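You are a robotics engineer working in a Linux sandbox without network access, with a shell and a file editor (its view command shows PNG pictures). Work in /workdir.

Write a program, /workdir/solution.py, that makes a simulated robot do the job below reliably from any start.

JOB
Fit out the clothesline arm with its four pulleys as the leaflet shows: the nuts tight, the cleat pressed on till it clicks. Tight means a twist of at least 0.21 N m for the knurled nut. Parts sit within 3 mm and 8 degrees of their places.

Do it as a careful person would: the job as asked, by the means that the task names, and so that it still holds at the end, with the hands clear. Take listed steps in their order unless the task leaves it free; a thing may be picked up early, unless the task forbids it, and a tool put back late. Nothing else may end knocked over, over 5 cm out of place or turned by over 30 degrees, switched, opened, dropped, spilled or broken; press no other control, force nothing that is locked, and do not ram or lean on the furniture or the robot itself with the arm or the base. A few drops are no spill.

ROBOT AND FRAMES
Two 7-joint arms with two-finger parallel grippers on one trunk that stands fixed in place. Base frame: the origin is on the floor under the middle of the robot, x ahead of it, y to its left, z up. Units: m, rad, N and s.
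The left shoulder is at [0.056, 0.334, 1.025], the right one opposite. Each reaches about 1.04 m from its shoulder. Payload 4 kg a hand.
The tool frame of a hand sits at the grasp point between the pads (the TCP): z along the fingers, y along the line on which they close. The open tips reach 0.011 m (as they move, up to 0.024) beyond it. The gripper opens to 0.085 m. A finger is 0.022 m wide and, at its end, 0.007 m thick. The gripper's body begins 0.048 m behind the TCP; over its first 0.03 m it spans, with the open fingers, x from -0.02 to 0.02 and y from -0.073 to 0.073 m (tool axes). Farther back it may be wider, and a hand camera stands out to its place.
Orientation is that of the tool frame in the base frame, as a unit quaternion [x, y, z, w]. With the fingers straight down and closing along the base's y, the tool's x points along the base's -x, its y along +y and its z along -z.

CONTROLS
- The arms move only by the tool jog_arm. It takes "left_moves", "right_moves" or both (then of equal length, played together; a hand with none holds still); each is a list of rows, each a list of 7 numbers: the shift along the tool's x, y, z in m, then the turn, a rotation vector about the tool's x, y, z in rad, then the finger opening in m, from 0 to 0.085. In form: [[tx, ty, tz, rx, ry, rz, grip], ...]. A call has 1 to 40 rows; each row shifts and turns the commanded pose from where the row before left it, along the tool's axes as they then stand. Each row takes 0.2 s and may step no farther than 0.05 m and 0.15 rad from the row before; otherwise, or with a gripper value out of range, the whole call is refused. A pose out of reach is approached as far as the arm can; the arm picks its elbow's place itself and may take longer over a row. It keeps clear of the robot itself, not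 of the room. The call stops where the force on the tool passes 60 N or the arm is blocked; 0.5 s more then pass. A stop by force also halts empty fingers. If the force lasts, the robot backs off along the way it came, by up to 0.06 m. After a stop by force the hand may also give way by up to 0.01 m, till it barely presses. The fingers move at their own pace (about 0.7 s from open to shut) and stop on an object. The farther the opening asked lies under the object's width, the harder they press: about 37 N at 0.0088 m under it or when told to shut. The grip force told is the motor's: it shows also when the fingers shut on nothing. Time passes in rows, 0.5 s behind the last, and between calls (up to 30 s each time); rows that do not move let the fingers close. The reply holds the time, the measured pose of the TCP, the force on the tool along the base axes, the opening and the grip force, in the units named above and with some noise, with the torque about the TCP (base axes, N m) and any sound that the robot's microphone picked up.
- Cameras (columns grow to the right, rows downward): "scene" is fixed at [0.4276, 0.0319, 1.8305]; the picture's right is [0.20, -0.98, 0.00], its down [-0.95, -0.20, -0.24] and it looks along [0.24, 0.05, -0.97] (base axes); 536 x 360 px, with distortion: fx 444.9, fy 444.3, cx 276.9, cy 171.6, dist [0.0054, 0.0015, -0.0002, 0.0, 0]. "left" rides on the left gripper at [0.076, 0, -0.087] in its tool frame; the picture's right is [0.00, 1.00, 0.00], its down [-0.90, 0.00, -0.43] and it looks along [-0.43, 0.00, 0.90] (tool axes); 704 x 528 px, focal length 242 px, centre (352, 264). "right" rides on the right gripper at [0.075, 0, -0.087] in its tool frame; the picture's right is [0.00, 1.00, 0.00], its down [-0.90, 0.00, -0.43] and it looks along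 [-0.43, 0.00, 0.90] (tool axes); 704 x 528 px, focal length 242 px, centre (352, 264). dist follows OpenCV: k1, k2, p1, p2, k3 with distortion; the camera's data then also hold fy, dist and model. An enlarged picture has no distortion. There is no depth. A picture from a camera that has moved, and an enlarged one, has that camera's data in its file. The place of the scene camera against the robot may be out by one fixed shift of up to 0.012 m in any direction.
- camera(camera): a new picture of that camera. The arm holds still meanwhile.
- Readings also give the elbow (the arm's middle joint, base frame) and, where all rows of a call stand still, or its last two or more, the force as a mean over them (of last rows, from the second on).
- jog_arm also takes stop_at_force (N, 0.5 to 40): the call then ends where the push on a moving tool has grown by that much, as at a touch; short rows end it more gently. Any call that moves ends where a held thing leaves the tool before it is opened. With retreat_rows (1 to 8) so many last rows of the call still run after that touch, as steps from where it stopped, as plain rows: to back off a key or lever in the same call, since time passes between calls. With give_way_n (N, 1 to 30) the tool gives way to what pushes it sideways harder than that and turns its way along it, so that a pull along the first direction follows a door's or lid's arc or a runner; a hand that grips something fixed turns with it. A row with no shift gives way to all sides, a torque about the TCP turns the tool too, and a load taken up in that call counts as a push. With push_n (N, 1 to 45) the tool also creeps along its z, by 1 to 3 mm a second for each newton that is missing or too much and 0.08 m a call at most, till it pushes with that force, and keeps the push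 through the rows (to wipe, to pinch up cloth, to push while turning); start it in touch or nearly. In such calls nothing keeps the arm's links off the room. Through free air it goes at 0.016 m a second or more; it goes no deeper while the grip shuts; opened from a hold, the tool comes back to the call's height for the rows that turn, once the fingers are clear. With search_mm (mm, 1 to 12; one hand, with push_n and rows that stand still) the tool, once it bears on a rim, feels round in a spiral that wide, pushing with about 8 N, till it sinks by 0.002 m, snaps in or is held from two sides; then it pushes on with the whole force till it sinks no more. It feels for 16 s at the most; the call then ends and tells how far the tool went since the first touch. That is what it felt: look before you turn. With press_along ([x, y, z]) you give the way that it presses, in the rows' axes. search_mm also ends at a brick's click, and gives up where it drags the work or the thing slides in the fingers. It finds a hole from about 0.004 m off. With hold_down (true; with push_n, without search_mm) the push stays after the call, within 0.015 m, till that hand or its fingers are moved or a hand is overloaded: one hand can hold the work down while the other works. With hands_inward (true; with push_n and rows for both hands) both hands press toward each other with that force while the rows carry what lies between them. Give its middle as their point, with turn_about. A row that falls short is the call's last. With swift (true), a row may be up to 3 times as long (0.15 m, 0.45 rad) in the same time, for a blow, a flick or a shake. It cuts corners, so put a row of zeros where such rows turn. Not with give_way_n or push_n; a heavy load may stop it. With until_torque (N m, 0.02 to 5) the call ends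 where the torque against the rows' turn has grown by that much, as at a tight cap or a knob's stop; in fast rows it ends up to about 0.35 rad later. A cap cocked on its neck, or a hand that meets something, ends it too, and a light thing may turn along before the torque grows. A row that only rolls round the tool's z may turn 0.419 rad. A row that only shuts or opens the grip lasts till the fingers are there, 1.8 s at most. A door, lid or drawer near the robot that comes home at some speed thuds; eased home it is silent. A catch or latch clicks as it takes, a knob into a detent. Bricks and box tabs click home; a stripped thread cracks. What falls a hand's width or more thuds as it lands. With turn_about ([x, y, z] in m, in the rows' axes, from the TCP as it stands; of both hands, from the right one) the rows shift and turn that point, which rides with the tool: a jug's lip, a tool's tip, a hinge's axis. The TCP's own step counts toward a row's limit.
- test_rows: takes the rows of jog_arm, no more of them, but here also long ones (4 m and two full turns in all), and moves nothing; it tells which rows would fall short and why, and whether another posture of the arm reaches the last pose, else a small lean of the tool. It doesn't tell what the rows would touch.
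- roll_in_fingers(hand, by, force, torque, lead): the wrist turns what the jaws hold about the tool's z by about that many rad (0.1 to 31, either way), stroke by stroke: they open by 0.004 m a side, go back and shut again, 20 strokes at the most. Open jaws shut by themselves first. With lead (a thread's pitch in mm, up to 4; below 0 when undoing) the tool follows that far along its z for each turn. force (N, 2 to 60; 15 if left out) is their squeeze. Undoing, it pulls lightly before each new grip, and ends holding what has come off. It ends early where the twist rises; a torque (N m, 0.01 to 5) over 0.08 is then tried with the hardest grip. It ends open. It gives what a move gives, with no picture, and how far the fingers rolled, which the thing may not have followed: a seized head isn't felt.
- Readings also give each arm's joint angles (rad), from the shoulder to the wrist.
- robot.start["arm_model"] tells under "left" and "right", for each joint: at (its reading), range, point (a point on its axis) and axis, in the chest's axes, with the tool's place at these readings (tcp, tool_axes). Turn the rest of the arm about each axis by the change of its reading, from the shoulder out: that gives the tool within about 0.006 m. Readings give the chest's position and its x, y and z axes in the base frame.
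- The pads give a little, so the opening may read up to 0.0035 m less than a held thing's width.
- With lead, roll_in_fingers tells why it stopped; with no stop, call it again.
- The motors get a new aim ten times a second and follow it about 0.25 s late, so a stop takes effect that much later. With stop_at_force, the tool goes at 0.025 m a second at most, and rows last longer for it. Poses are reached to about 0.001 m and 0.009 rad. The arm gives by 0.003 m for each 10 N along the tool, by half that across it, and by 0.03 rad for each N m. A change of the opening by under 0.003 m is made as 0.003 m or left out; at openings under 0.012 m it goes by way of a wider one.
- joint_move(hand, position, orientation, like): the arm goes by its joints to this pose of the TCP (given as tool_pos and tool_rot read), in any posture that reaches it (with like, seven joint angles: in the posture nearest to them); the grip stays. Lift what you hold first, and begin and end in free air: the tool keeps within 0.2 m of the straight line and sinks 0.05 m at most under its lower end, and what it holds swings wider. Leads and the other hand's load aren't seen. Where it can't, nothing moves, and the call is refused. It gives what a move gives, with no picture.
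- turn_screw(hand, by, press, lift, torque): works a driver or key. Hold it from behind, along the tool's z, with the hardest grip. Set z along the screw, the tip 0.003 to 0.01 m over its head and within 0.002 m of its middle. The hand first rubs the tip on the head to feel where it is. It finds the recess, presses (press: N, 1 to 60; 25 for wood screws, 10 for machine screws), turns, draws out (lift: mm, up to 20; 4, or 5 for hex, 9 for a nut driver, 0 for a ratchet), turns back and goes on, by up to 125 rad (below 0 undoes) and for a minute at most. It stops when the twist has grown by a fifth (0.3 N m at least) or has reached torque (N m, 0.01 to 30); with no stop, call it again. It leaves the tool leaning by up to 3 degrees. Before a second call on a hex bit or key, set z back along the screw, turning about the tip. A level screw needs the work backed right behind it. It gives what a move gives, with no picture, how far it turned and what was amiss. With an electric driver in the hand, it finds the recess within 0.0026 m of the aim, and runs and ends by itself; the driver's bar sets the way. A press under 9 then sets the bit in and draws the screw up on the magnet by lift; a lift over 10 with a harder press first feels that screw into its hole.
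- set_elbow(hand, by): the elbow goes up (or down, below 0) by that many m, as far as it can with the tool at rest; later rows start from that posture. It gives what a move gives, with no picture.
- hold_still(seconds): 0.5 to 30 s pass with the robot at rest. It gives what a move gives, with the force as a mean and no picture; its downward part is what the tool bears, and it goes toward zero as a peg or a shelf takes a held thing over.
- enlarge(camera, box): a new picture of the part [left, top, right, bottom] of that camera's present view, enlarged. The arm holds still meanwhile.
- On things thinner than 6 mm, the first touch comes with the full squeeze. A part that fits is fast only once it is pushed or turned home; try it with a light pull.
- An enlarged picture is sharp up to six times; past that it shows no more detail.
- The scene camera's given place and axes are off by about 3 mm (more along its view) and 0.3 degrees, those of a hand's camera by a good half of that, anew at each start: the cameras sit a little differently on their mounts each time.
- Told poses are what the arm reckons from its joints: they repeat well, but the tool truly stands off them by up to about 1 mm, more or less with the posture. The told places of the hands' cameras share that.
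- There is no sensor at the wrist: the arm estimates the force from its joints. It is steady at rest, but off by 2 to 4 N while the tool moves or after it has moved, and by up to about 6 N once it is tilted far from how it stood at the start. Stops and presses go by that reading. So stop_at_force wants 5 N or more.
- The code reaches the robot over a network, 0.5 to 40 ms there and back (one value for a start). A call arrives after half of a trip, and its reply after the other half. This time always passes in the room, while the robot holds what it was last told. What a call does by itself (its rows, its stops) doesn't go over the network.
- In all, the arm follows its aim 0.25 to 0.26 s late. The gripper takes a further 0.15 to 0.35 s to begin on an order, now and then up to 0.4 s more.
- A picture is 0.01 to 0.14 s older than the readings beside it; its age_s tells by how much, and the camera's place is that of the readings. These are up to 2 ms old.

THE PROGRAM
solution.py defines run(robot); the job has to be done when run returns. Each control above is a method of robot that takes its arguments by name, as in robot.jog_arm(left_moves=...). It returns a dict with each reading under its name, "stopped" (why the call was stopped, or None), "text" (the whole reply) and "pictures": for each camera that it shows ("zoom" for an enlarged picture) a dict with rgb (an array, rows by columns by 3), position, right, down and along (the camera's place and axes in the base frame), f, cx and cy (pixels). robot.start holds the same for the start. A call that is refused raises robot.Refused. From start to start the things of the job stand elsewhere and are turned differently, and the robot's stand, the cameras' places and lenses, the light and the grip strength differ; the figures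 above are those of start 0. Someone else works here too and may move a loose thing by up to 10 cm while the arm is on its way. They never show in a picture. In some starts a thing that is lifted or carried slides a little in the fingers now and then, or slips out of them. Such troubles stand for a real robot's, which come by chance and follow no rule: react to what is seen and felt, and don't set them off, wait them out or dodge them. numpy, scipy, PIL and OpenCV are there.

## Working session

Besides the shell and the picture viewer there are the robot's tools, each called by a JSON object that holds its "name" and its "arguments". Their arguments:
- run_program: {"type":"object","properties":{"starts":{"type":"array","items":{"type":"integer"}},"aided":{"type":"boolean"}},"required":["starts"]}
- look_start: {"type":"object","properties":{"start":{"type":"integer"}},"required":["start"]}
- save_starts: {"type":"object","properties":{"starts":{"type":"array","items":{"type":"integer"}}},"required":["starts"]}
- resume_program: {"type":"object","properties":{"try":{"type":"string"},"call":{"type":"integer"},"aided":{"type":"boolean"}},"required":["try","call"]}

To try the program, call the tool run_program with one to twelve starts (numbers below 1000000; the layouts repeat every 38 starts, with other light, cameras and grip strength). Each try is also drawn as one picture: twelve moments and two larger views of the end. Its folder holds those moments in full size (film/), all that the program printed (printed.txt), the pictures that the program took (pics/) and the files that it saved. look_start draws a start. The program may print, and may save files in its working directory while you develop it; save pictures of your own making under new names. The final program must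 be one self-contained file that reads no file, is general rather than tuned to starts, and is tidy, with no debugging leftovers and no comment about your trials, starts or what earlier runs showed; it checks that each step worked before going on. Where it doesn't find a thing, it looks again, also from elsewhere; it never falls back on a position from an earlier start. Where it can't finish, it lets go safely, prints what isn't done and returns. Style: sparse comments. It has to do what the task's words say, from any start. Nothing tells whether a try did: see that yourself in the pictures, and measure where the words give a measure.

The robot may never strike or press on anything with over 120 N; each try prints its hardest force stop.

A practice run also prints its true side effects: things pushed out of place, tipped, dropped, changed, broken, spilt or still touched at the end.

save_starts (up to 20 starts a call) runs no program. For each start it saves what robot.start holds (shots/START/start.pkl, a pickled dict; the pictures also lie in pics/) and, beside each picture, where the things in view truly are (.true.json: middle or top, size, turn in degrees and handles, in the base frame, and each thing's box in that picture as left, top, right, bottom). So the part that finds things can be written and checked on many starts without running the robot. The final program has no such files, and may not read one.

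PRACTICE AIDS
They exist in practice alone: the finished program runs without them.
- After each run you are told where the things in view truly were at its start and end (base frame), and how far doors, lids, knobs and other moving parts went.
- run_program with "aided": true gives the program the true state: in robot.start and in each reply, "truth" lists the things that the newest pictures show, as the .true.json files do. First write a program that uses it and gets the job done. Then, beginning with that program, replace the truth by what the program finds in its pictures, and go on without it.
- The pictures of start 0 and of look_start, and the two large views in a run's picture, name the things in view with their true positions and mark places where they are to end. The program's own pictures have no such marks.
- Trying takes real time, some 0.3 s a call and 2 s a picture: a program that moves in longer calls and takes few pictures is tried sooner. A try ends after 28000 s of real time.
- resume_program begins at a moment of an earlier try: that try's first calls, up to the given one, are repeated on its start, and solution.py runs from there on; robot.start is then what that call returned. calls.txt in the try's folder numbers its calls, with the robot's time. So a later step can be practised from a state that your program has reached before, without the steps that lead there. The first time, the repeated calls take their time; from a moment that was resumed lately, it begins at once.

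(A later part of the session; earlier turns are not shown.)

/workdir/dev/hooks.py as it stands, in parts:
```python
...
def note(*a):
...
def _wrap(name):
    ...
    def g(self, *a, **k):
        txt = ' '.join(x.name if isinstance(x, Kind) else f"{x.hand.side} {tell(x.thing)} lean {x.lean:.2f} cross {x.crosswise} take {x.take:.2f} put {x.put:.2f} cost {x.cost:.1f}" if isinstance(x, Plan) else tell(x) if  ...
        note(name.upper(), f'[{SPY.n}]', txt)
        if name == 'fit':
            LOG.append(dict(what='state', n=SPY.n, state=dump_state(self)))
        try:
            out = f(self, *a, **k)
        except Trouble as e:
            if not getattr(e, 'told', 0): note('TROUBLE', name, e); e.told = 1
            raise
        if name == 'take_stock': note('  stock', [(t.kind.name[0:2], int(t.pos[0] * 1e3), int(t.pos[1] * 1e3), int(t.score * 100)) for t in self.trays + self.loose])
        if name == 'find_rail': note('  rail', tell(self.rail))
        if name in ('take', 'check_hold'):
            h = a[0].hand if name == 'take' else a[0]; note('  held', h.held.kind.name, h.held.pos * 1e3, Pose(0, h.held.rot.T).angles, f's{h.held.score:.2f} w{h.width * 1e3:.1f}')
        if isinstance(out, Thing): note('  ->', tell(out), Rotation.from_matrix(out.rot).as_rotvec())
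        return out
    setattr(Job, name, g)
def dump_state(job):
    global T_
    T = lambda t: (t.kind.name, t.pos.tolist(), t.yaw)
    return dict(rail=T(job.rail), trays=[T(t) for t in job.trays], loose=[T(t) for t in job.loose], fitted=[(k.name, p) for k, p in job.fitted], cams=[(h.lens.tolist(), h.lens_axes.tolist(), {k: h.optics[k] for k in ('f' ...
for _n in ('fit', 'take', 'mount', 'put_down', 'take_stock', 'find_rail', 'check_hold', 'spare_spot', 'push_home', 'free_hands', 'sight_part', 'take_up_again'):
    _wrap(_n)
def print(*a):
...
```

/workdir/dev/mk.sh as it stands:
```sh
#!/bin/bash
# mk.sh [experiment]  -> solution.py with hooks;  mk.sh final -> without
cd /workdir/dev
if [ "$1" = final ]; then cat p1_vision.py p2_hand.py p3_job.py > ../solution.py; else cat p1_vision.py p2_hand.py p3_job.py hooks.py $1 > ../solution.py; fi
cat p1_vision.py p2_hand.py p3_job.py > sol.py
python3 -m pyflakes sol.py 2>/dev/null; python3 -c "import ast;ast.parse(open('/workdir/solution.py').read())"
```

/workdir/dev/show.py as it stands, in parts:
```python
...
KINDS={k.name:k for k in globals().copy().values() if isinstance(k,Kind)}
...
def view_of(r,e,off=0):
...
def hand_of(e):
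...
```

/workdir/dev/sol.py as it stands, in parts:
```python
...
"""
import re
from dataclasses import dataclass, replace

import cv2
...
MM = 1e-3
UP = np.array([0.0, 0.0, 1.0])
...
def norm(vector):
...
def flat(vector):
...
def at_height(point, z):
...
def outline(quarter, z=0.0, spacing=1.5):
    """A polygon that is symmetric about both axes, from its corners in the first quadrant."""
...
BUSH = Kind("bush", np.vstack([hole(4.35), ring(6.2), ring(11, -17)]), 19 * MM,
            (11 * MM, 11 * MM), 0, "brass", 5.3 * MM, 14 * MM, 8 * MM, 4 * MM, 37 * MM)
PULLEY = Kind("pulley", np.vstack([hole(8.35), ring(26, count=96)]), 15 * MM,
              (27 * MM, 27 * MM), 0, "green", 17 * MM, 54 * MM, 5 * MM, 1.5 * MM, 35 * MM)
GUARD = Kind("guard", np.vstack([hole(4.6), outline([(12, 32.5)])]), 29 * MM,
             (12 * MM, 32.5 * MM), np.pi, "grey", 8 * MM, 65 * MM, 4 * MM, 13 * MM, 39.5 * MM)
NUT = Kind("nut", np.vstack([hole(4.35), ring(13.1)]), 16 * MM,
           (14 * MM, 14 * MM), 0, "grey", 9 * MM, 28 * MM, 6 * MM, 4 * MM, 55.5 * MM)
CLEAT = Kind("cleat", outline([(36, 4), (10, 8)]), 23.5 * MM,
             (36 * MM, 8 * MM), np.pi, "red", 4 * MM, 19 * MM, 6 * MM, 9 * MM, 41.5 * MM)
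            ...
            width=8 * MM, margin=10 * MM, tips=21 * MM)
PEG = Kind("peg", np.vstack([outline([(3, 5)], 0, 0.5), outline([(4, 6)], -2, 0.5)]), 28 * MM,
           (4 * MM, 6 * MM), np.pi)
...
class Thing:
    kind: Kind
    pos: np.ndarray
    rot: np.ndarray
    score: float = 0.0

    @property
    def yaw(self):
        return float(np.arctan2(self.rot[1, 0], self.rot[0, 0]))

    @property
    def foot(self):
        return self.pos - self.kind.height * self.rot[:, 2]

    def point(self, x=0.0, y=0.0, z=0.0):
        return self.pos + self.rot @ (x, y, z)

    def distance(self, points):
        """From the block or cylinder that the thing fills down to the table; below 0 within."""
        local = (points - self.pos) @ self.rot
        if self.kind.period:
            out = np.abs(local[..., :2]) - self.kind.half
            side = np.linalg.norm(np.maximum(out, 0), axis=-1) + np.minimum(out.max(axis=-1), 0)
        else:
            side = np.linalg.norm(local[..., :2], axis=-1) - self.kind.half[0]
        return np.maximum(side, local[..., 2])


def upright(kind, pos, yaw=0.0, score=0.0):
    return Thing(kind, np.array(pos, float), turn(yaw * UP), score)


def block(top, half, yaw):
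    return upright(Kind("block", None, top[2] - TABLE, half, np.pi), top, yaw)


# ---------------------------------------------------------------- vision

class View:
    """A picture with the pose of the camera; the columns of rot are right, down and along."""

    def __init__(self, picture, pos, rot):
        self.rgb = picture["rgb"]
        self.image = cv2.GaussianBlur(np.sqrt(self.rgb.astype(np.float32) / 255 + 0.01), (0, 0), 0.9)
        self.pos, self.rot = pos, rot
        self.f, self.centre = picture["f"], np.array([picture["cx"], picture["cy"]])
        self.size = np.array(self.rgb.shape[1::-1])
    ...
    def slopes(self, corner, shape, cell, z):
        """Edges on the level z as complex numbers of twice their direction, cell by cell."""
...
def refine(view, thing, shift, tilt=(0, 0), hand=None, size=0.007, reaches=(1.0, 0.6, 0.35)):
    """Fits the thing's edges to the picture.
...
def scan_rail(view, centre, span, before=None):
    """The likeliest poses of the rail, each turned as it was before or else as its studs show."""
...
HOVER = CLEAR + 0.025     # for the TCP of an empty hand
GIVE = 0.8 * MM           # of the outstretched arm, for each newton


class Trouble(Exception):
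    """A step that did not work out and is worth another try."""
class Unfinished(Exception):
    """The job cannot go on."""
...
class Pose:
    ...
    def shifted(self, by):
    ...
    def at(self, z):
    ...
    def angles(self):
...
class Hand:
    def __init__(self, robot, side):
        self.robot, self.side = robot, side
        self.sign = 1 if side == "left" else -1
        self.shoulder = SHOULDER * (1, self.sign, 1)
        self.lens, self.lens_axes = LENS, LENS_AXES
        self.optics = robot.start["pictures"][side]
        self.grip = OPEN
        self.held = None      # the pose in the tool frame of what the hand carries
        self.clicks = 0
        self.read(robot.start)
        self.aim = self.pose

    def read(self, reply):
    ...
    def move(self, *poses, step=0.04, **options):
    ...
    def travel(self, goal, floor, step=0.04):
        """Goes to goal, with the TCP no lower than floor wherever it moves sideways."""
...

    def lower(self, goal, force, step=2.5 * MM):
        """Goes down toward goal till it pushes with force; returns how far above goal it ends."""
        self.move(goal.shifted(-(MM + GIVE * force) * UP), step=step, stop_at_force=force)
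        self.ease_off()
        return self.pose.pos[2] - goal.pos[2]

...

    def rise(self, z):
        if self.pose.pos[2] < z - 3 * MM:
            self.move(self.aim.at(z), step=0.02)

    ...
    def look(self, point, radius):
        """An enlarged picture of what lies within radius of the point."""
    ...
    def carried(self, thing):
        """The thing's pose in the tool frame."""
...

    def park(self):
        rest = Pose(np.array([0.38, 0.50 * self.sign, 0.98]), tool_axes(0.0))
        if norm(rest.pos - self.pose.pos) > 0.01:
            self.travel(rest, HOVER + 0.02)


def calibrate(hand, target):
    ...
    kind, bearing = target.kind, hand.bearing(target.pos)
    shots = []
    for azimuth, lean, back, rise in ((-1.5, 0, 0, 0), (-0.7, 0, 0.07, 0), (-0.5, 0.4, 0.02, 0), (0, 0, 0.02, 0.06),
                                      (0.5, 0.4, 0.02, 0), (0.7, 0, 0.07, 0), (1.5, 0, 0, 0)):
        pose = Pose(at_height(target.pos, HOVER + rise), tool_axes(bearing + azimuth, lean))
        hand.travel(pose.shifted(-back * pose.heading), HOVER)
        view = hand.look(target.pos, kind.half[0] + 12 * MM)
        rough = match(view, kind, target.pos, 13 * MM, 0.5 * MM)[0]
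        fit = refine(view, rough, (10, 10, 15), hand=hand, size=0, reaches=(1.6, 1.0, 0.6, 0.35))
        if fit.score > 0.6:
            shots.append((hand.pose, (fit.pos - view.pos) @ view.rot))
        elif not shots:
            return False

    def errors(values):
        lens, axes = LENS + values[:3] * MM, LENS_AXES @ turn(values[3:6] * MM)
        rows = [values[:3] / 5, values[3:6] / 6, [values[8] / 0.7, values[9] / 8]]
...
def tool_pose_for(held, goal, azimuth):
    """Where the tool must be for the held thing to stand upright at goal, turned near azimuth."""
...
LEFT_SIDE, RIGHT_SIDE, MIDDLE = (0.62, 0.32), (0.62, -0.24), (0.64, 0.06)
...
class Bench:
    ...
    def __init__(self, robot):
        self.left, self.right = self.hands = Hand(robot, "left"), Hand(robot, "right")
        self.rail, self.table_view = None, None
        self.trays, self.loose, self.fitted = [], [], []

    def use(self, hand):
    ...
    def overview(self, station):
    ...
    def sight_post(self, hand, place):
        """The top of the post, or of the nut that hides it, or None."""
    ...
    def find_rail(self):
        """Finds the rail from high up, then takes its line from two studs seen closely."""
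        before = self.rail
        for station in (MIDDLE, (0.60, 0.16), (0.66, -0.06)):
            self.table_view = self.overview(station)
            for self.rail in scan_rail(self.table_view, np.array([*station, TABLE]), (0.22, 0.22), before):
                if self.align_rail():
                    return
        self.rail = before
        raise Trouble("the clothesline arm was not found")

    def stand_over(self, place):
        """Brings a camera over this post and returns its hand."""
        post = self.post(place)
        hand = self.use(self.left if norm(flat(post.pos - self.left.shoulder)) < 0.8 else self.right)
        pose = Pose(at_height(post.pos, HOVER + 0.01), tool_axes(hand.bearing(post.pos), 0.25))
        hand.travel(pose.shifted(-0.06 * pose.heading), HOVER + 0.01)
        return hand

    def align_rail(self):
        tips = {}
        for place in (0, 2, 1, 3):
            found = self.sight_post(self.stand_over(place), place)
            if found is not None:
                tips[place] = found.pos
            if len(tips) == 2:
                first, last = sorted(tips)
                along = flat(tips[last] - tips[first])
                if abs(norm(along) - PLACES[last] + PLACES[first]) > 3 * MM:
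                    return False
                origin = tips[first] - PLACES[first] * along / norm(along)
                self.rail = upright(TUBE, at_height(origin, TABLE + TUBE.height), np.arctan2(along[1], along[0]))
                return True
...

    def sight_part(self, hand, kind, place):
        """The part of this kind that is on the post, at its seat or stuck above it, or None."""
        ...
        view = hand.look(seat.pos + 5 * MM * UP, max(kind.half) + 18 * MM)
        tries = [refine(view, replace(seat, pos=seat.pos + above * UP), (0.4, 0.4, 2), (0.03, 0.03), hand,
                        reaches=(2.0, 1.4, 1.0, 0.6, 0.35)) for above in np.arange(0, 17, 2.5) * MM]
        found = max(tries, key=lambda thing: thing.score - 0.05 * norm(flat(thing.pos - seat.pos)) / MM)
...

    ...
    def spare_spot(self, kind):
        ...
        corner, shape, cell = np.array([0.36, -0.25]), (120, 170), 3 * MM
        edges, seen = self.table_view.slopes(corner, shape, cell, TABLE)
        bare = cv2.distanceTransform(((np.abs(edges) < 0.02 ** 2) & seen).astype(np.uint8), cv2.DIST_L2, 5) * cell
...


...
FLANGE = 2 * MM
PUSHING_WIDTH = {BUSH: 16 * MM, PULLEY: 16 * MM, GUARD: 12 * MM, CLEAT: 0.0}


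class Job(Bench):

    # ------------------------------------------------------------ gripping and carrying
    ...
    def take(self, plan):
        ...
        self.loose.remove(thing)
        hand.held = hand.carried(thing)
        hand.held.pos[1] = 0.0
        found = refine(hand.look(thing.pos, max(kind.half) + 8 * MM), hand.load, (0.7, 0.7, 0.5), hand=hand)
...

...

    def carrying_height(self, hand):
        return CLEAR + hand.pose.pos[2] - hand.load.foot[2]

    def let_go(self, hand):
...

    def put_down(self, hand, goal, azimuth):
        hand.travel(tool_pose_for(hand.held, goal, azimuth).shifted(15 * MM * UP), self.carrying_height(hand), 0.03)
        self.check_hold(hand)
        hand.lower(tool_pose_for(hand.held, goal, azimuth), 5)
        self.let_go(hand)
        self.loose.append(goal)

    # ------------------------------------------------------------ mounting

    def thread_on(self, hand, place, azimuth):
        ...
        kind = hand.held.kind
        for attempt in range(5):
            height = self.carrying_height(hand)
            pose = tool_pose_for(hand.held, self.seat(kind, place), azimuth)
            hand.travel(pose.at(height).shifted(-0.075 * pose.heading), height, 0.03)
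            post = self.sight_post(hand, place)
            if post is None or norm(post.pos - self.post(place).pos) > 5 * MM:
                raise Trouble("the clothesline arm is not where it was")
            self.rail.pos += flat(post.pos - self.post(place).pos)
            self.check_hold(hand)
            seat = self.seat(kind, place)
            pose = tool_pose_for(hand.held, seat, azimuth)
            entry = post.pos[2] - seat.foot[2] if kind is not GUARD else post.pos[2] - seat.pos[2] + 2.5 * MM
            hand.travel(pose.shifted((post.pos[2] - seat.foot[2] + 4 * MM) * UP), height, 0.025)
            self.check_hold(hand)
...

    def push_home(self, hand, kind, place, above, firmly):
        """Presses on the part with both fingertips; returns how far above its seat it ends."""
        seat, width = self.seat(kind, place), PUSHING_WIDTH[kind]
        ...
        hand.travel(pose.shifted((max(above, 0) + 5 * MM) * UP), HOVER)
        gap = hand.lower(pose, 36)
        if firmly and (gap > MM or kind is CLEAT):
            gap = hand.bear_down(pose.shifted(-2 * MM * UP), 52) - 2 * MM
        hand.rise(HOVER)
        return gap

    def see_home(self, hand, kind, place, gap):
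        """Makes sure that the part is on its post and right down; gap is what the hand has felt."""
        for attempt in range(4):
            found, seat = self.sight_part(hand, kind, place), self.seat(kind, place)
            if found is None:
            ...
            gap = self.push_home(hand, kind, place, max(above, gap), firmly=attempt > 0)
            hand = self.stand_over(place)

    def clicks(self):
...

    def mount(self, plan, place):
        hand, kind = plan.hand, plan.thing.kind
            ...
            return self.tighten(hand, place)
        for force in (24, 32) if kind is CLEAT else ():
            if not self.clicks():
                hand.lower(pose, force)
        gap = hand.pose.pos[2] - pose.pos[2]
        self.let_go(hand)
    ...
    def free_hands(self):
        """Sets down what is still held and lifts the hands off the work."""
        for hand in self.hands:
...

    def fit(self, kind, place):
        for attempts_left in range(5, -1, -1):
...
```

View /tmp/a.png

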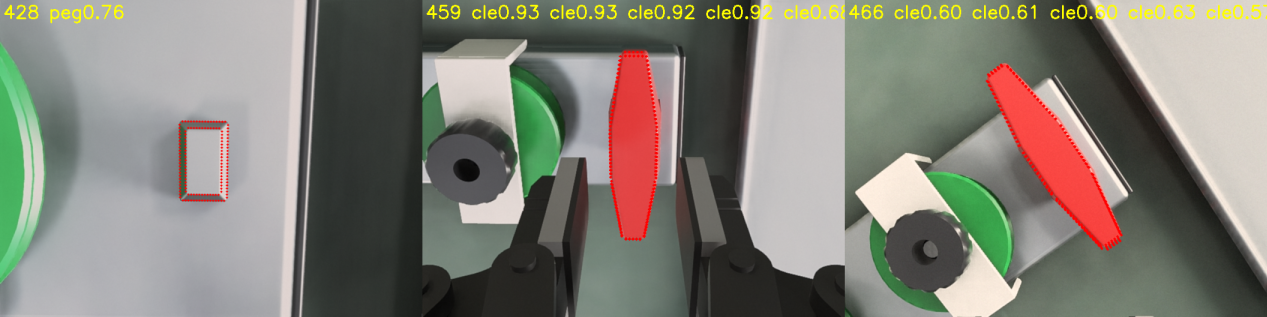

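```bash
cd /workdir/dev && cp p1_vision.py p1.bak && cp p2_hand.py p2.bak && cp p3_job.py p3.bak && python3 - <<'E'
def rep(s, a, b):
    assert s.count(a) == 1, (s.count(a), a)
    return s.replace(a, b)
def between(s, a, b, new):
    i = s.index(a); j = s.index(b, i)
    return s[:i] + new + s[j:]

s=open('p1_vision.py').read()
s=rep(s,'outline([(4, 6)], -2, 0.5)]), 28 * MM','outline([(4, 6)], -2, 0.5)]), 30 * MM')
s=rep(s,'''# ---------------------------------------------------------------- vision

''','''# ---------------------------------------------------------------- vision

WIDE = (2.0, 1.4, 1.0, 0.6, 0.35)     # how far from the model edges are sought, in mm, round by round


''')
open('p1_vision.py','w').write(s)

s=open('p2_hand.py').read()
s=rep(s,'''GIVE = 0.8 * MM           # of the outstretched arm, for each newton
''','''GIVE = 0.8 * MM           # upward, of the outstretched arm, for each newton
DRIFT = 0.34 * MM         # outward, likewise
''')
s=rep(s,'''        self.held = None      # the pose in the tool frame of what the hand carries
''','''        self.held = None      # the pose in the tool frame of what the hand carries
        self.parallax = np.zeros(3)
''')
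s=between(s,"    def lower(self","    def rise(self",'''    def lower(self, goal, force):
        """Goes down toward goal till it touches something; returns how far above goal it ends."""
        self.move(goal.shifted(-(MM + GIVE * force) * UP), step=2.5 * MM, stop_at_force=force)
        return self.ease_off(goal)

    def thrust(self, force):
        """How far past a contact to aim for this force straight down, with no drag sideways."""
        outward = flat(self.pose.pos - self.shoulder)
        return -force * (GIVE * UP + DRIFT * outward / norm(outward))

    def press(self, goal, force):
        self.move(goal.shifted(self.thrust(force) - MM * UP), step=2.5 * MM, stop_at_force=force)
        return self.ease_off(goal)

    def bear_down(self, goal, force):
        """Like press, from a touch on, for more force than the arm stops at."""
        self.move(self.aim.shifted(self.thrust(0.6 * force)), step=4 * MM, stop_at_force=40)
        for _ in range(16):
            if self.force > force or self.move(self.aim.shifted(self.thrust(4)), stop_at_force=40)["stopped"]:
                break
        return self.ease_off(goal)

    def ease_off(self, goal):
        if self.pose.pos[2] > self.aim.pos[2] + 1.2 * MM:
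            self.move(Pose(self.pose.pos, self.aim.rot))
        return self.pose.pos[2] - goal.pos[2]

''')
s=rep(s,'''    def park(self):''','''    @property
    def loaded(self):
        return self.held is not None and self.width > 0.5 * min(self.held.kind.half)

    def look_at_load(self):
        load = self.load
        view = self.look(load.pos, max(load.kind.half) + 8 * MM)
        view.pos = view.pos - self.pose.rot @ self.parallax
        return view

    def note_hold(self, thing):
        """Learns how the thing sits between the jaws, while it still stands where it was seen.

        A small offset toward the camera is put down to the slanting view, not to the thing.
        """
        self.held, self.parallax = self.carried(thing), np.zeros(3)
        self.held.pos[1] = 0.0
        load, view, heading = self.load, self.look_at_load(), self.pose.heading
        tries = [refine(view, replace(load, pos=load.pos + off * MM * heading), (1, 1, 0), hand=self)
                 for off in np.arange(-6, 6.1, 1.5)]
        found = max(tries, key=lambda fit: fit.score - 0.03 * norm(fit.pos - load.pos) / MM)
        if found.score < 0.55:
            found = replace(load, score=found.score)
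        offset = (found.pos - load.pos) @ heading * heading
        if norm(offset) < 2.2 * MM:
            self.parallax, found.pos = offset @ self.pose.rot, found.pos - offset
        self.held = self.carried(found)

    def check_hold(self):
        """Looks whether the load has sunk or swung in the fingers, and takes that in."""
        load = self.load
        if not self.loaded:
            raise Trouble(f"the {load.kind.name} has slipped out of the fingers")
        view = self.look_at_load()
        unmoved = refine(view, load, (0.1, 0.1, 0.2), hand=self).score
        if unmoved > 0.7 * load.score:
            return
        swing = 0.08 * np.abs(self.pose.rot[:, 1] @ load.rot[:, :2])
        tries = [refine(view, replace(load, pos=load.pos - drop * MM * UP), (0.3, 0.3, 4), swing, self, reaches=WIDE)
                 for drop in np.arange(0, 11, 2.5)]
        found = max(tries, key=lambda fit: fit.score - 0.5 * norm(fit.rot[:, 2] - load.rot[:, 2]))
        if found.score > max(0.6, unmoved + 0.2):
            self.held = self.carried(found)
        elif unmoved < 0.4 * load.score:
            raise Trouble(f"the {load.kind.name} has slid in the fingers")

    def park(self):''')
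s=rep(s,"size=0, reaches=(1.6, 1.0, 0.6, 0.35))","size=0, reaches=WIDE)")
open('p2_hand.py','w').write(s)

s=open('p3_job.py').read()
s=rep(s,"        self.rail, self.table_view = None, None\n","        self.rail = None\n")
s=rep(s,'''            self.table_view = self.overview(station)
            for self.rail in scan_rail(self.table_view, np''','''            for self.rail in scan_rail(self.overview(station), np''')
s=rep(s,"self.table_view.slopes(","self.overview(MIDDLE).slopes(")
s=between(s,"    def stand_over(self","        pose = Pose(at_height(post.pos, HOVER + 0.01)",'''    def stand_over(self, place, rather):
        """Brings a camera over this post and returns its hand."""
        post = self.post(place)
        hand = self.use(min(self.hands, key=lambda hand: max(norm(flat(post.pos - hand.shoulder)), 0.8)
                            + MM * (hand is not rather)))
''')
s=rep(s,"self.sight_post(self.stand_over(place), place)","self.sight_post(self.stand_over(place, self.left), place)")
s=rep(s,'''(0.4, 0.4, 2), (0.03, 0.03), hand,
                        reaches=(2.0, 1.4, 1.0, 0.6, 0.35)) for above in np.arange(0, 17, 2.5) * MM]''','''(0.5, 0.5, 15), (0.03, 0.03), hand,
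                        reaches=WIDE) for above in np.arange(-2.5, 17, 2.5) * MM]''')
s=rep(s,'''PUSHING_WIDTH = {BUSH: 16 * MM, PULLEY: 16 * MM, GUARD: 12 * MM, CLEAT: 0.0}


class Job(Bench):
''','''PUSHING_WIDTH = {BUSH: 16 * MM, PULLEY: 19 * MM, GUARD: 12 * MM, CLEAT: 0.0}
# A part is on its post when it stops no higher than this above its seat.
ENTERED = {BUSH: 24 * MM, PULLEY: 20 * MM, GUARD: 5 * MM, NUT: 7.8 * MM, CLEAT: 4 * MM}


class Job(Bench):
    def __init__(self, robot):
        super().__init__(robot)
        self.source = None    # where the load came from, and the tool's azimuth there
''')
s=between(s,"        hand.held = hand.carried(thing)\n","    def carrying_height",'''        self.source = thing, azimuth
        hand.note_hold(thing if kind.period else upright(kind, thing.pos, azimuth))

''')
s=between(s,"    def put_down(self","    # ------------------------------------------------------------ mounting",'''    def put_down(self, hand, goal, azimuth):
        pose = tool_pose_for(hand.held, goal, azimuth)
        hand.travel(pose.shifted(15 * MM * UP), self.carrying_height(hand), 0.03)
        if hand.lower(pose, 6) < -4 * MM:
            raise Trouble(f"there is nothing to set the {goal.kind.name} on")
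        self.let_go(hand)
        self.loose.append(goal)

''')
s=between(s,"        for attempt in range(5):\n            height","    def push_home",'''        for _ in range(4):
            height = self.carrying_height(hand)
            pose = tool_pose_for(hand.held, self.seat(kind, place), azimuth)
            hand.travel(pose.at(height).shifted(-0.075 * pose.heading), height, 0.03)
            post = self.sight_post(hand, place)
            if post is None or norm(post.pos - self.post(place).pos) > 5 * MM:
                raise Trouble("the clothesline arm is not where it was")
            self.rail.pos += flat(post.pos - self.post(place).pos)
            seat = self.seat(kind, place)
            hand.check_hold()
            hover = (post.pos[2] - seat.foot[2] + 4 * MM) * UP
            hand.travel(tool_pose_for(hand.held, seat, azimuth).shifted(hover), height, 0.025)
            hand.check_hold()
            pose = tool_pose_for(hand.held, seat, azimuth)
            hand.move(pose.at(hand.aim.pos[2] - MM))
            gap = hand.lower(pose, 6)
            print(kind.name, place, "gap", round(gap / MM, 1), "entry", (hand.pose.pos - pose.pos) / MM)
            if gap < -4 * MM:
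                raise Trouble(f"the {kind.name} found no seat")
            if gap < ENTERED[kind] or not hand.loaded:
                return pose
        raise Trouble(f"the {kind.name} does not go onto its post")

''')
s=rep(s,'''        gap = hand.lower(pose, 36)
        if firmly and (gap > MM or kind is CLEAT):
            gap = hand.bear_down(pose.shifted(-2 * MM * UP), 52) - 2 * MM
        hand.rise(HOVER)
        return gap
''','''        gap = hand.press(pose, 36)
        if firmly and not self.is_home(kind, gap):
            gap = hand.bear_down(pose, 48)
        hand.rise(HOVER)
        return hand, gap

    def is_home(self, kind, gap):
        return any(hand.clicks for hand in self.hands) if kind is CLEAT else gap < 1.3 * MM
''')
s=rep(s,'"""Presses on the part with both fingertips; returns how far above its seat it ends."""','"""Presses on the part with both fingertips; returns the hand and how far above its seat it ends."""')
s=between(s,"        for attempt in range(4):\n            found, seat","    def mount(self",'''        for attempt in range(5):
            found = self.sight_part(hand, kind, place) or self.sight_part(self.stand_over(place, hand), kind, place)
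            if found is None:
                raise Trouble(f"the {kind.name} is not on its post")
            above = found.pos[2] - self.seat(kind, place).pos[2]
            print("above", round(above / MM, 1), "gap", round(gap / MM, 1))
            if above < 4 * MM and self.is_home(kind, gap):
                return
            if kind is NUT or attempt == 4:
                raise Unfinished(f"the {kind.name} does not go home")
            hand, gap = self.push_home(hand, kind, place, max(above, gap), firmly=attempt > 0)

''')
s=rep(s,'''        for force in (24, 32) if kind is CLEAT else ():
            if not self.clicks():
                hand.lower(pose, force)
''','''        if kind is CLEAT and not hand.clicks:
            hand.press(pose, 32)
''')
s=rep(s,"        hand = self.stand_over(place)\n        found = self.sight_part","        hand = self.stand_over(place, self.left)\n        found = self.sight_part")
s=between(s,'        """Sets down what is still held','    def fit(self','''        """Puts back what is still held and lifts the hands off the work."""
        for hand in self.hands:
            if hand.loaded:
                with suppress(Trouble):
                    self.put_down(hand, *self.source)
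            if not hand.loaded:
                hand.held = None
            hand.rise(HOVER)

''')
open('p3_job.py','w').write(s)
s=open('p1_vision.py').read()
s=rep(s,"import re\n","import re\nfrom contextlib import suppress\n")
open('p1_vision.py','w').write(s)

s=open('hooks.py').read()
s=rep(s,"'find_rail', 'check_hold', ","'find_rail', ")
s=between(s,"        if name in ('take', 'check_hold'):","        if isinstance(out, Thing)","")
s=rep(s,"def dump_state(job):",'''def _wraph(name):
    f = getattr(Hand, name)
    def g(h, *a):
        before = h.held
        note(name.upper(), f'[{SPY.n}]')
        f(h, *a)
        if h.held is not before: note('  held' if name == 'note_hold' else 'SLID', h.held.kind.name, h.held.pos * 1e3, Pose(0, h.held.rot.T).angles, f's{h.held.score:.2f} w{h.width * 1e3:.1f} par', h.parallax * 1e3)
    setattr(Hand, name, g)
_wraph('note_hold'); _wraph('check_hold')
def dump_state(job):''')
open('hooks.py','w').write(s)
E
./mk.sh
cat > t13.py <<'E'
# replay note_hold / check_hold on logged pictures
from show import *
import sol
for run in sys.argv[1:]:
    r,log=load(run); L=open(r+'/notes.txt').read().split('\n')
    V={e['n']:e for e in log if e['what']=='view'}
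    F=lambda n:[f for f in log if f['what']=='fit' and f['n']==n]
    h=None; out=''
    for i,l in enumerate(L):
        if l.startswith('TAKE ['):
            n=int(l.split('[')[1].split(']')[0]); ns=sorted(k for k in V if k>n)
            if len(ns)<2 or not F(ns[1]) or V[ns[1]]['side']!=V[ns[0]]['side'] or ns[1]-ns[0]>5 or V[ns[1]]['width']<0.005: h=None; continue
            e=V[ns[1]]; f=F(ns[1])[0]; k=KINDS[f['kind']]; g=F(ns[0])[0]
            h=hand_of(e); h.look=lambda *a:view_of(r,e)
            t=Thing(k,at_height(g['pos'],f['pos0'][2]),g['rot'])
            h.note_hold(t if k.period else upright(k,t.pos,h.pose.angles[0]))
            out+=f"\n{e['n']} {k.name} {h.held.pos*1e3} par {h.parallax[0]*1e3:.1f} s{h.held.score:.2f}"; last=e['n']
        if l.startswith('CHECK_HOLD') and h is not None:
            n=int(l.split('[')[1].split(']')[0])+1; e=V[n]
            h.pose=Pose(e['tpos'],e['trot']); h.width=e['width']; h.look=lambda *a:view_of(r,e); b=h.held
            try:
                s=refine(h.look_at_load(),h.load,(0.1,0.1,0.2),hand=h).score; out+=f' {s:.2f}'
                h.check_hold()
                if h.held is not b: out+=f" SLID@{n} {(h.held.pos-b.pos)*1e3} tilt {norm(h.held.rot[:,2]-b.rot[:,2]):.2f} s{h.held.score:.2f}"
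            except Trouble as t: out+=f' TROUBLE@{n}'
    print('==',run,out)
E
python3 t13.py 018_start3 018_start10 018_start14 018_start0 012_start7 012_start0; python3 t10.py | awk '{print $1,$2,$3,$5,$6,$7,$8,$9,$10,$11,$12,$13,$14}' | grep -E "pulley|cleat|nut" | cut -c1-80 | head -50
```

```text
== 018_start3 
62 bush [-0.03  0.3   9.3 ] par -0.2 s0.98 0.99 0.99
90 bush [-0.25  0.33  9.4 ] par -0.1 s1.00 0.98 0.99 1.00 0.99
113 bush [-0.31  0.36  9.9 ] par -0.5 s1.00 1.00 0.98
129 bush [-0.86  0.32  9.88] par -0.2 s0.99 0.98 0.96
145 pulley [-0.08  0.32  7.3 ] par 0.0 s0.90 0.92 0.90
167 pulley [-0.31  0.35  6.2 ] par -0.1 s0.90 0.91 0.92
183 pulley [-1.1   0.27  7.42] par -0.1 s0.91 0.92 0.88
205 pulley [-1.14  0.33  8.02] par -0.4 s0.93 0.89 0.90
259 guard [-0.26 -0.02  9.92] par -0.6 s0.94 0.16 SLID@261 [-0.46 -0.01  3.8 ] tilt 0.02 s0.81
271 guard [0.26 0.38 2.49] par 0.1 s0.79 0.93 0.03 SLID@276 [-0.12  0.02  2.54] tilt 0.00 s0.81 0.82 0.81 0.85 0.75 0.79 0.80 0.70 0.71
316 guard [-0.8  -0.14  6.28] par 0.4 s0.90 0.77 0.85
346 guard [ 0.24 -0.14  6.13] par 0.2 s0.90 0.69 0.61
== 018_start10 
50 bush [-0.11 -0.58  8.9 ] par 1.6 s1.00 1.00 0.99 0.98
67 bush [-1.08 -0.63  9.6 ] par 1.4 s0.99 0.99 0.99 1.00
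99 bush [-0.85 -0.58 10.17] par 1.0 s0.97 0.98 0.99
115 bush [ 0.57 -0.61  9.4 ] par 1.1 s1.00 1.00 0.97
131 pulley [-0.22 -0.61  7.3 ] par 1.1 s0.89 0.92 0.97
153 pulley [ 0.66 -0.57  6.2 ] par 1.8 s0.87 0.90 0.93
175 pulley [ 0.17 -0.62  6.7 ] par 1.2 s0.93 0.88 0.92
197 pulley [ 0.12 -0.64  6.7 ] par 1.7 s0.84 0.90 0.89
220 guard [-1.21 -0.1   4.65] par 0.3 s0.99 0.96 0.94
236 guard [ 0.08 -0.08  2.  ] par 0.1 s0.99 0.96 0.96
252 guard [ 0.3  -0.06  1.9 ] par 0.0 s0.99 0.94 0.96
268 guard [ 0.13 -0.07  1.5 ] par 0.2 s1.00 0.97 0.95
285 nut [-0.25 -0.59 11.5 ] par 1.5 s0.96 0.98 0.98
309 nut [ 0.07 -0.04 12.5 ] par 0.1 s0.94 0.99 0.99
332 nut [-0.15 -0.05 11.4 ] par 0.2 s0.98 0.99 0.99
355 nut [-0.19  0.02 12.1 ] par 0.7 s1.00 0.97 0.91
379 cleat [ 0.5  -0.6   8.93] par 1.4 s0.93 0.73 0.69
== 018_start14 
50 bush [0.47 0.27 9.3 ] par 0.2 s1.00 0.99 1.00
66 bush [-0.14  0.28  8.8 ] par 0.7 s1.00 0.96 0.97
82 bush [0.59 0.27 9.3 ] par 0.3 s0.98 0.92 0.96
98 bush [-0.24  0.27  9.2 ] par 0.2 s0.97 1.00 1.00
114 pulley [0.05 0.21 7.2 ] par -0.6 s0.90 0.91 0.89
155 pulley [-0.36  0.23  6.5 ] par 0.7 s0.85 0.89 0.91
177 pulley [0.08 0.18 6.8 ] par 0.5 s0.92 0.93 0.88
211 pulley [0.66 0.23 7.  ] par 0.2 s0.90 0.92 0.90
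227 guard [-1.93  0.23  3.43] par 0.3 s0.79 0.78 0.83
243 guard [-0.64  0.29  5.59] par 0.5 s0.76 0.51 SLID@246 [-0.82  0.1   0.37] tilt 0.05 s0.77 0.76
260 guard [-1.16 -0.08  2.15] par 0.1 s0.87 0.68 0.84
290 guard [ 0.57 -0.09  2.1 ] par 0.2 s0.89 0.81 0.81
307 nut [-0.06  0.25 12.4 ] par 0.2 s0.98 0.99 0.99
331 nut [ 0.55 -0.01 11.8 ] par -0.1 s0.98 0.97
343 nut [-0.78  0.28 12.2 ] par 0.7 s0.98 0.97 0.96
367 nut [ 0.21 -0.04 11.5 ] par -0.2 s0.95 0.96
379 nut [-0.43  0.23 12.3 ] par -0.0 s1.00 0.98 0.98
403 nut [ 0.07 -0.04 12.1 ] par 0.0 s1.00 1.00 0.97
426 cleat [ 0.29 -0.13  9.9 ] par -0.0 s0.89 0.72 0.73 0.77 0.69 0.70 0.70 0.76 0.74
== 018_start0 
62 bush [-0.07  0.58  9.8 ] par -0.7 s0.98 0.99 0.97 0.98 0.96
85 bush [-0.23  0.58  9.1 ] par 0.1 s1.00 1.00 0.98 0.99 1.00
108 bush [-0.8   0.61 10.47] par -0.3 s0.98 0.98 0.98
124 bush [-0.8   0.63 10.47] par -0.2 s0.94 0.99 0.96
140 pulley [-0.31  0.55  6.2 ] par 0.2 s0.90 0.94 0.92
== 012_start7 
50 bush [0.44 0.23 9.3 ] par 0.7 s0.99 1.00 0.97
81 bush [-0.4   0.17  9.6 ] par 0.7 s0.98 1.00 0.99
97 bush [-0.93  0.22 10.06] par 0.7 s0.96 0.96 0.97
113 bush [-0.23  0.26  9.  ] par 0.6 s1.00 1.00 0.98
129 pulley [-0.13  0.17  6.6 ] par 0.9 s0.90 0.96 0.96
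146 pulley [0.35 0.14 7.9 ] par -0.6 s0.96 0.92 0.94
164 pulley [-0.58  0.14  6.8 ] par 0.1 s0.93 0.92 0.93
180 pulley [0.16 0.21 5.9 ] par 0.6 s0.91 0.94 0.94
198 guard [-2.13  0.17  3.48] par 1.2 s0.99 0.90 0.62 SLID@202 [-0.43  0.1   0.25] tilt 0.03 s0.83 0.74
216 guard [ 0.24 -0.12  1.51] par -0.1 s1.00 0.97 0.84
232 guard [ 0.24 -0.12  1.8 ] par 0.5 s1.00 0.96 0.97
248 guard [-0.77 -0.14  1.9 ] par 0.3 s1.00 0.96 0.96
265 nut [-0.13  0.25 12.5 ] par 0.2 s0.99 0.99 0.98
289 nut [ 0.09 -0.11 12.2 ] par -0.7 s0.97 0.99
301 nut [ 0.39  0.21 10.7 ] par 0.6 s0.97 0.98 0.97
325 nut [-0.1  -0.14 12.3 ] par -0.2 s0.96 0.99 0.99
348 nut [ 0.42 -0.12 11.7 ] par 0.1 s1.00 0.99 0.92
371 cleat [-0.21 -0.15  9.8 ] par 1.4 s0.88 0.61 0.66
== 012_start0 
62 bush [-0.19 -0.15  9.5 ] par -0.4 s0.99 0.98 0.97
78 bush [ 1.04 -0.16  9.4 ] par 0.2 s0.99 0.98 0.97
94 bush [-0.08 -0.16  9.3 ] par 0.1 s0.99 0.99 0.97
110 bush [-0.91 -0.1  10.26] par -0.3 s0.97 0.98 1.00
126 pulley [ 0.94 -0.18  5.8 ] par -0.7 s0.87 0.94 0.88
144 pulley [-0.18 -0.2   7.21] par -0.1 s0.94 0.95 0.92
162 pulley [-1.66 -0.17  7.88] par 0.2 s0.92 0.91 0.91
201 pulley [-1.17 -0.15  7.62] par -0.3 s0.94 0.93 0.91 0.40 SLID@211 [0.06 0.12 1.04] tilt 0.12 s0.85 0.82
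7 140 pulley ['pulley [0.2 0.08 0.01] tilt 0.3 s0.85 0.3s', None] 
7 158 pulley ['pulley [ 0.17 0.63 -0.68] tilt 0.5 s0.84 0.3s', None]
7 174 pulley ['pulley [ 0.15 0.09 -1.11] tilt 0.7 s0.90 0.3s', None]
7 192 pulley ['pulley [ 0.51 -0.27 -2.03] tilt 0.6 s0.92 0.3s', None]
7 282 nut ['nut [-0.42 1.72 -0.12] tilt 0.4 s0.97 0.2s']  
7 318 nut ['nut [-1.21 -0.03 0.48] tilt 0.4 s0.96 0.2s']  
7 342 nut ['nut [-0.1 0.01 0.08] tilt 0.2 s0.94 0.2s']  
7 365 nut ['nut [-0.69 -0.11 0.77] tilt 0.2 s0.92 0.2s']  
7 383 cleat ['cleat [-0.27 0.54 1.24] tilt 2.5 s0.96 0.2s']  
15 148 pulley ['pulley [ 0.26 -0.66 3.81] tilt 0.7 s0.85 0.3s', None]
15 154 pulley ['pulley [ 0.3 -0.55 3.58] tilt 0.4 s0.85 0.3s', None]
15 160 pulley ['pulley [ 0.16 -0.61 0.73] tilt 0.6 s0.90 0.3s', None]
15 176 pulley ['pulley [ 0.14 -0.69 -0.81] tilt 1.1 s0.88 0.3s', None]
15 194 pulley ['pulley [ 0.89 0.11 -0.53] tilt 1.7 s0.89 0.3s', None]
15 212 pulley ['pulley [ 1.63 -1.41 8.59] tilt 3.2 s0.67 0.4s', None]
0 138 pulley ['pulley [ 0.15 -0.94 -1.71] tilt 0.9 s0.87 0.3s', None]
0 156 pulley ['pulley [ 0.18 -0.98 -1.75] tilt 0.8 s0.85 0.3s', None]
0 174 pulley ['pulley [ 0.42 -0.52 9.11] tilt 1.0 s0.89 0.3s', None]
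0 180 pulley ['pulley [ 0.84 -0.94 7.7 ] tilt 8.0 s0.81 0.3s',
0 220 pulley ['pulley [ 0.85 -2.23 21.52] tilt 1.5 s0.87 0.3s', None]
0 226 pulley ['pulley [ 3.55 -0.65 17.56] tilt 7.8 s0.92 0.3s', None]
3 165 pulley ['pulley [-0.15 -0.09 1.33] tilt 3.4 s0.81 0.3s', None] 
3 171 pulley ['pulley [-0.29 -0.13 0.8 ] tilt 0.6 s0.87 0.3s', None]
3 189 pulley ['pulley [0.53 0.23 9.57] tilt 5.5 s0.85 0.3s', None] 
3 195 pulley ['pulley [-0.1 0.18 9.47] tilt 0.7 s0.84 0.3s', None] 
3 201 pulley ['pulley [0.1 0.41 5.79] tilt 0.4 s0.81 0.3s', None] 
3 208 pulley ['pulley [ 0.17 0.46 -0.26] tilt 0.1 s0.85 0.3s', None]
3 226 pulley ['pulley [ 0.48 -0.12 -1.63] tilt 1.0 s0.84 0.3s', None]
3 244 pulley ['pulley [ 0.5 -0.74 5.38] tilt 1.5 s0.87 0.3s', None]
3 250 pulley ['pulley [ 0.33 -0.71 5.55] tilt 2.1 s0.88 0.3s', None]
3 256 pulley ['pulley [ 0.29 -1. 4.64] tilt 7.0 s0.78 0.3s', None]
3 263 pulley ['pulley [ 1.24 -0.56 2.83] tilt 7.0 s0.88 0.3s', None]
```

```bash
cd /workdir/dev && cat > ed.py <<'E'
def rep(s, a, b):
    assert s.count(a) == 1, (s.count(a), a)
    return s.replace(a, b)
def between(s, a, b, new):
    i = s.index(a); j = s.index(b, i)
    return s[:i] + new + s[j:]
E
python3 - <<'E'
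from ed import *
s=open('p2_hand.py').read()
s=rep(s,'''        offset = (found.pos - load.pos) @ heading * heading
        if norm(offset) < 2.2 * MM:
            self.parallax, found.pos = offset @ self.pose.rot, found.pos - offset
''','''        if norm(found.pos - load.pos) < 2.4 * MM:
            self.parallax, found.pos = (found.pos - load.pos) @ self.pose.rot, load.pos
''')
s=rep(s,"A small offset toward the camera is put down","A small offset is put down")
s=rep(s,"if unmoved > 0.7 * load.score:","if unmoved > 0.55 * load.score:")
s=rep(s,"elif unmoved < 0.4 * load.score:","elif unmoved < 0.35 * load.score:")
open('p2_hand.py','w').write(s)
E
./mk.sh
```

```text
(no output)
```

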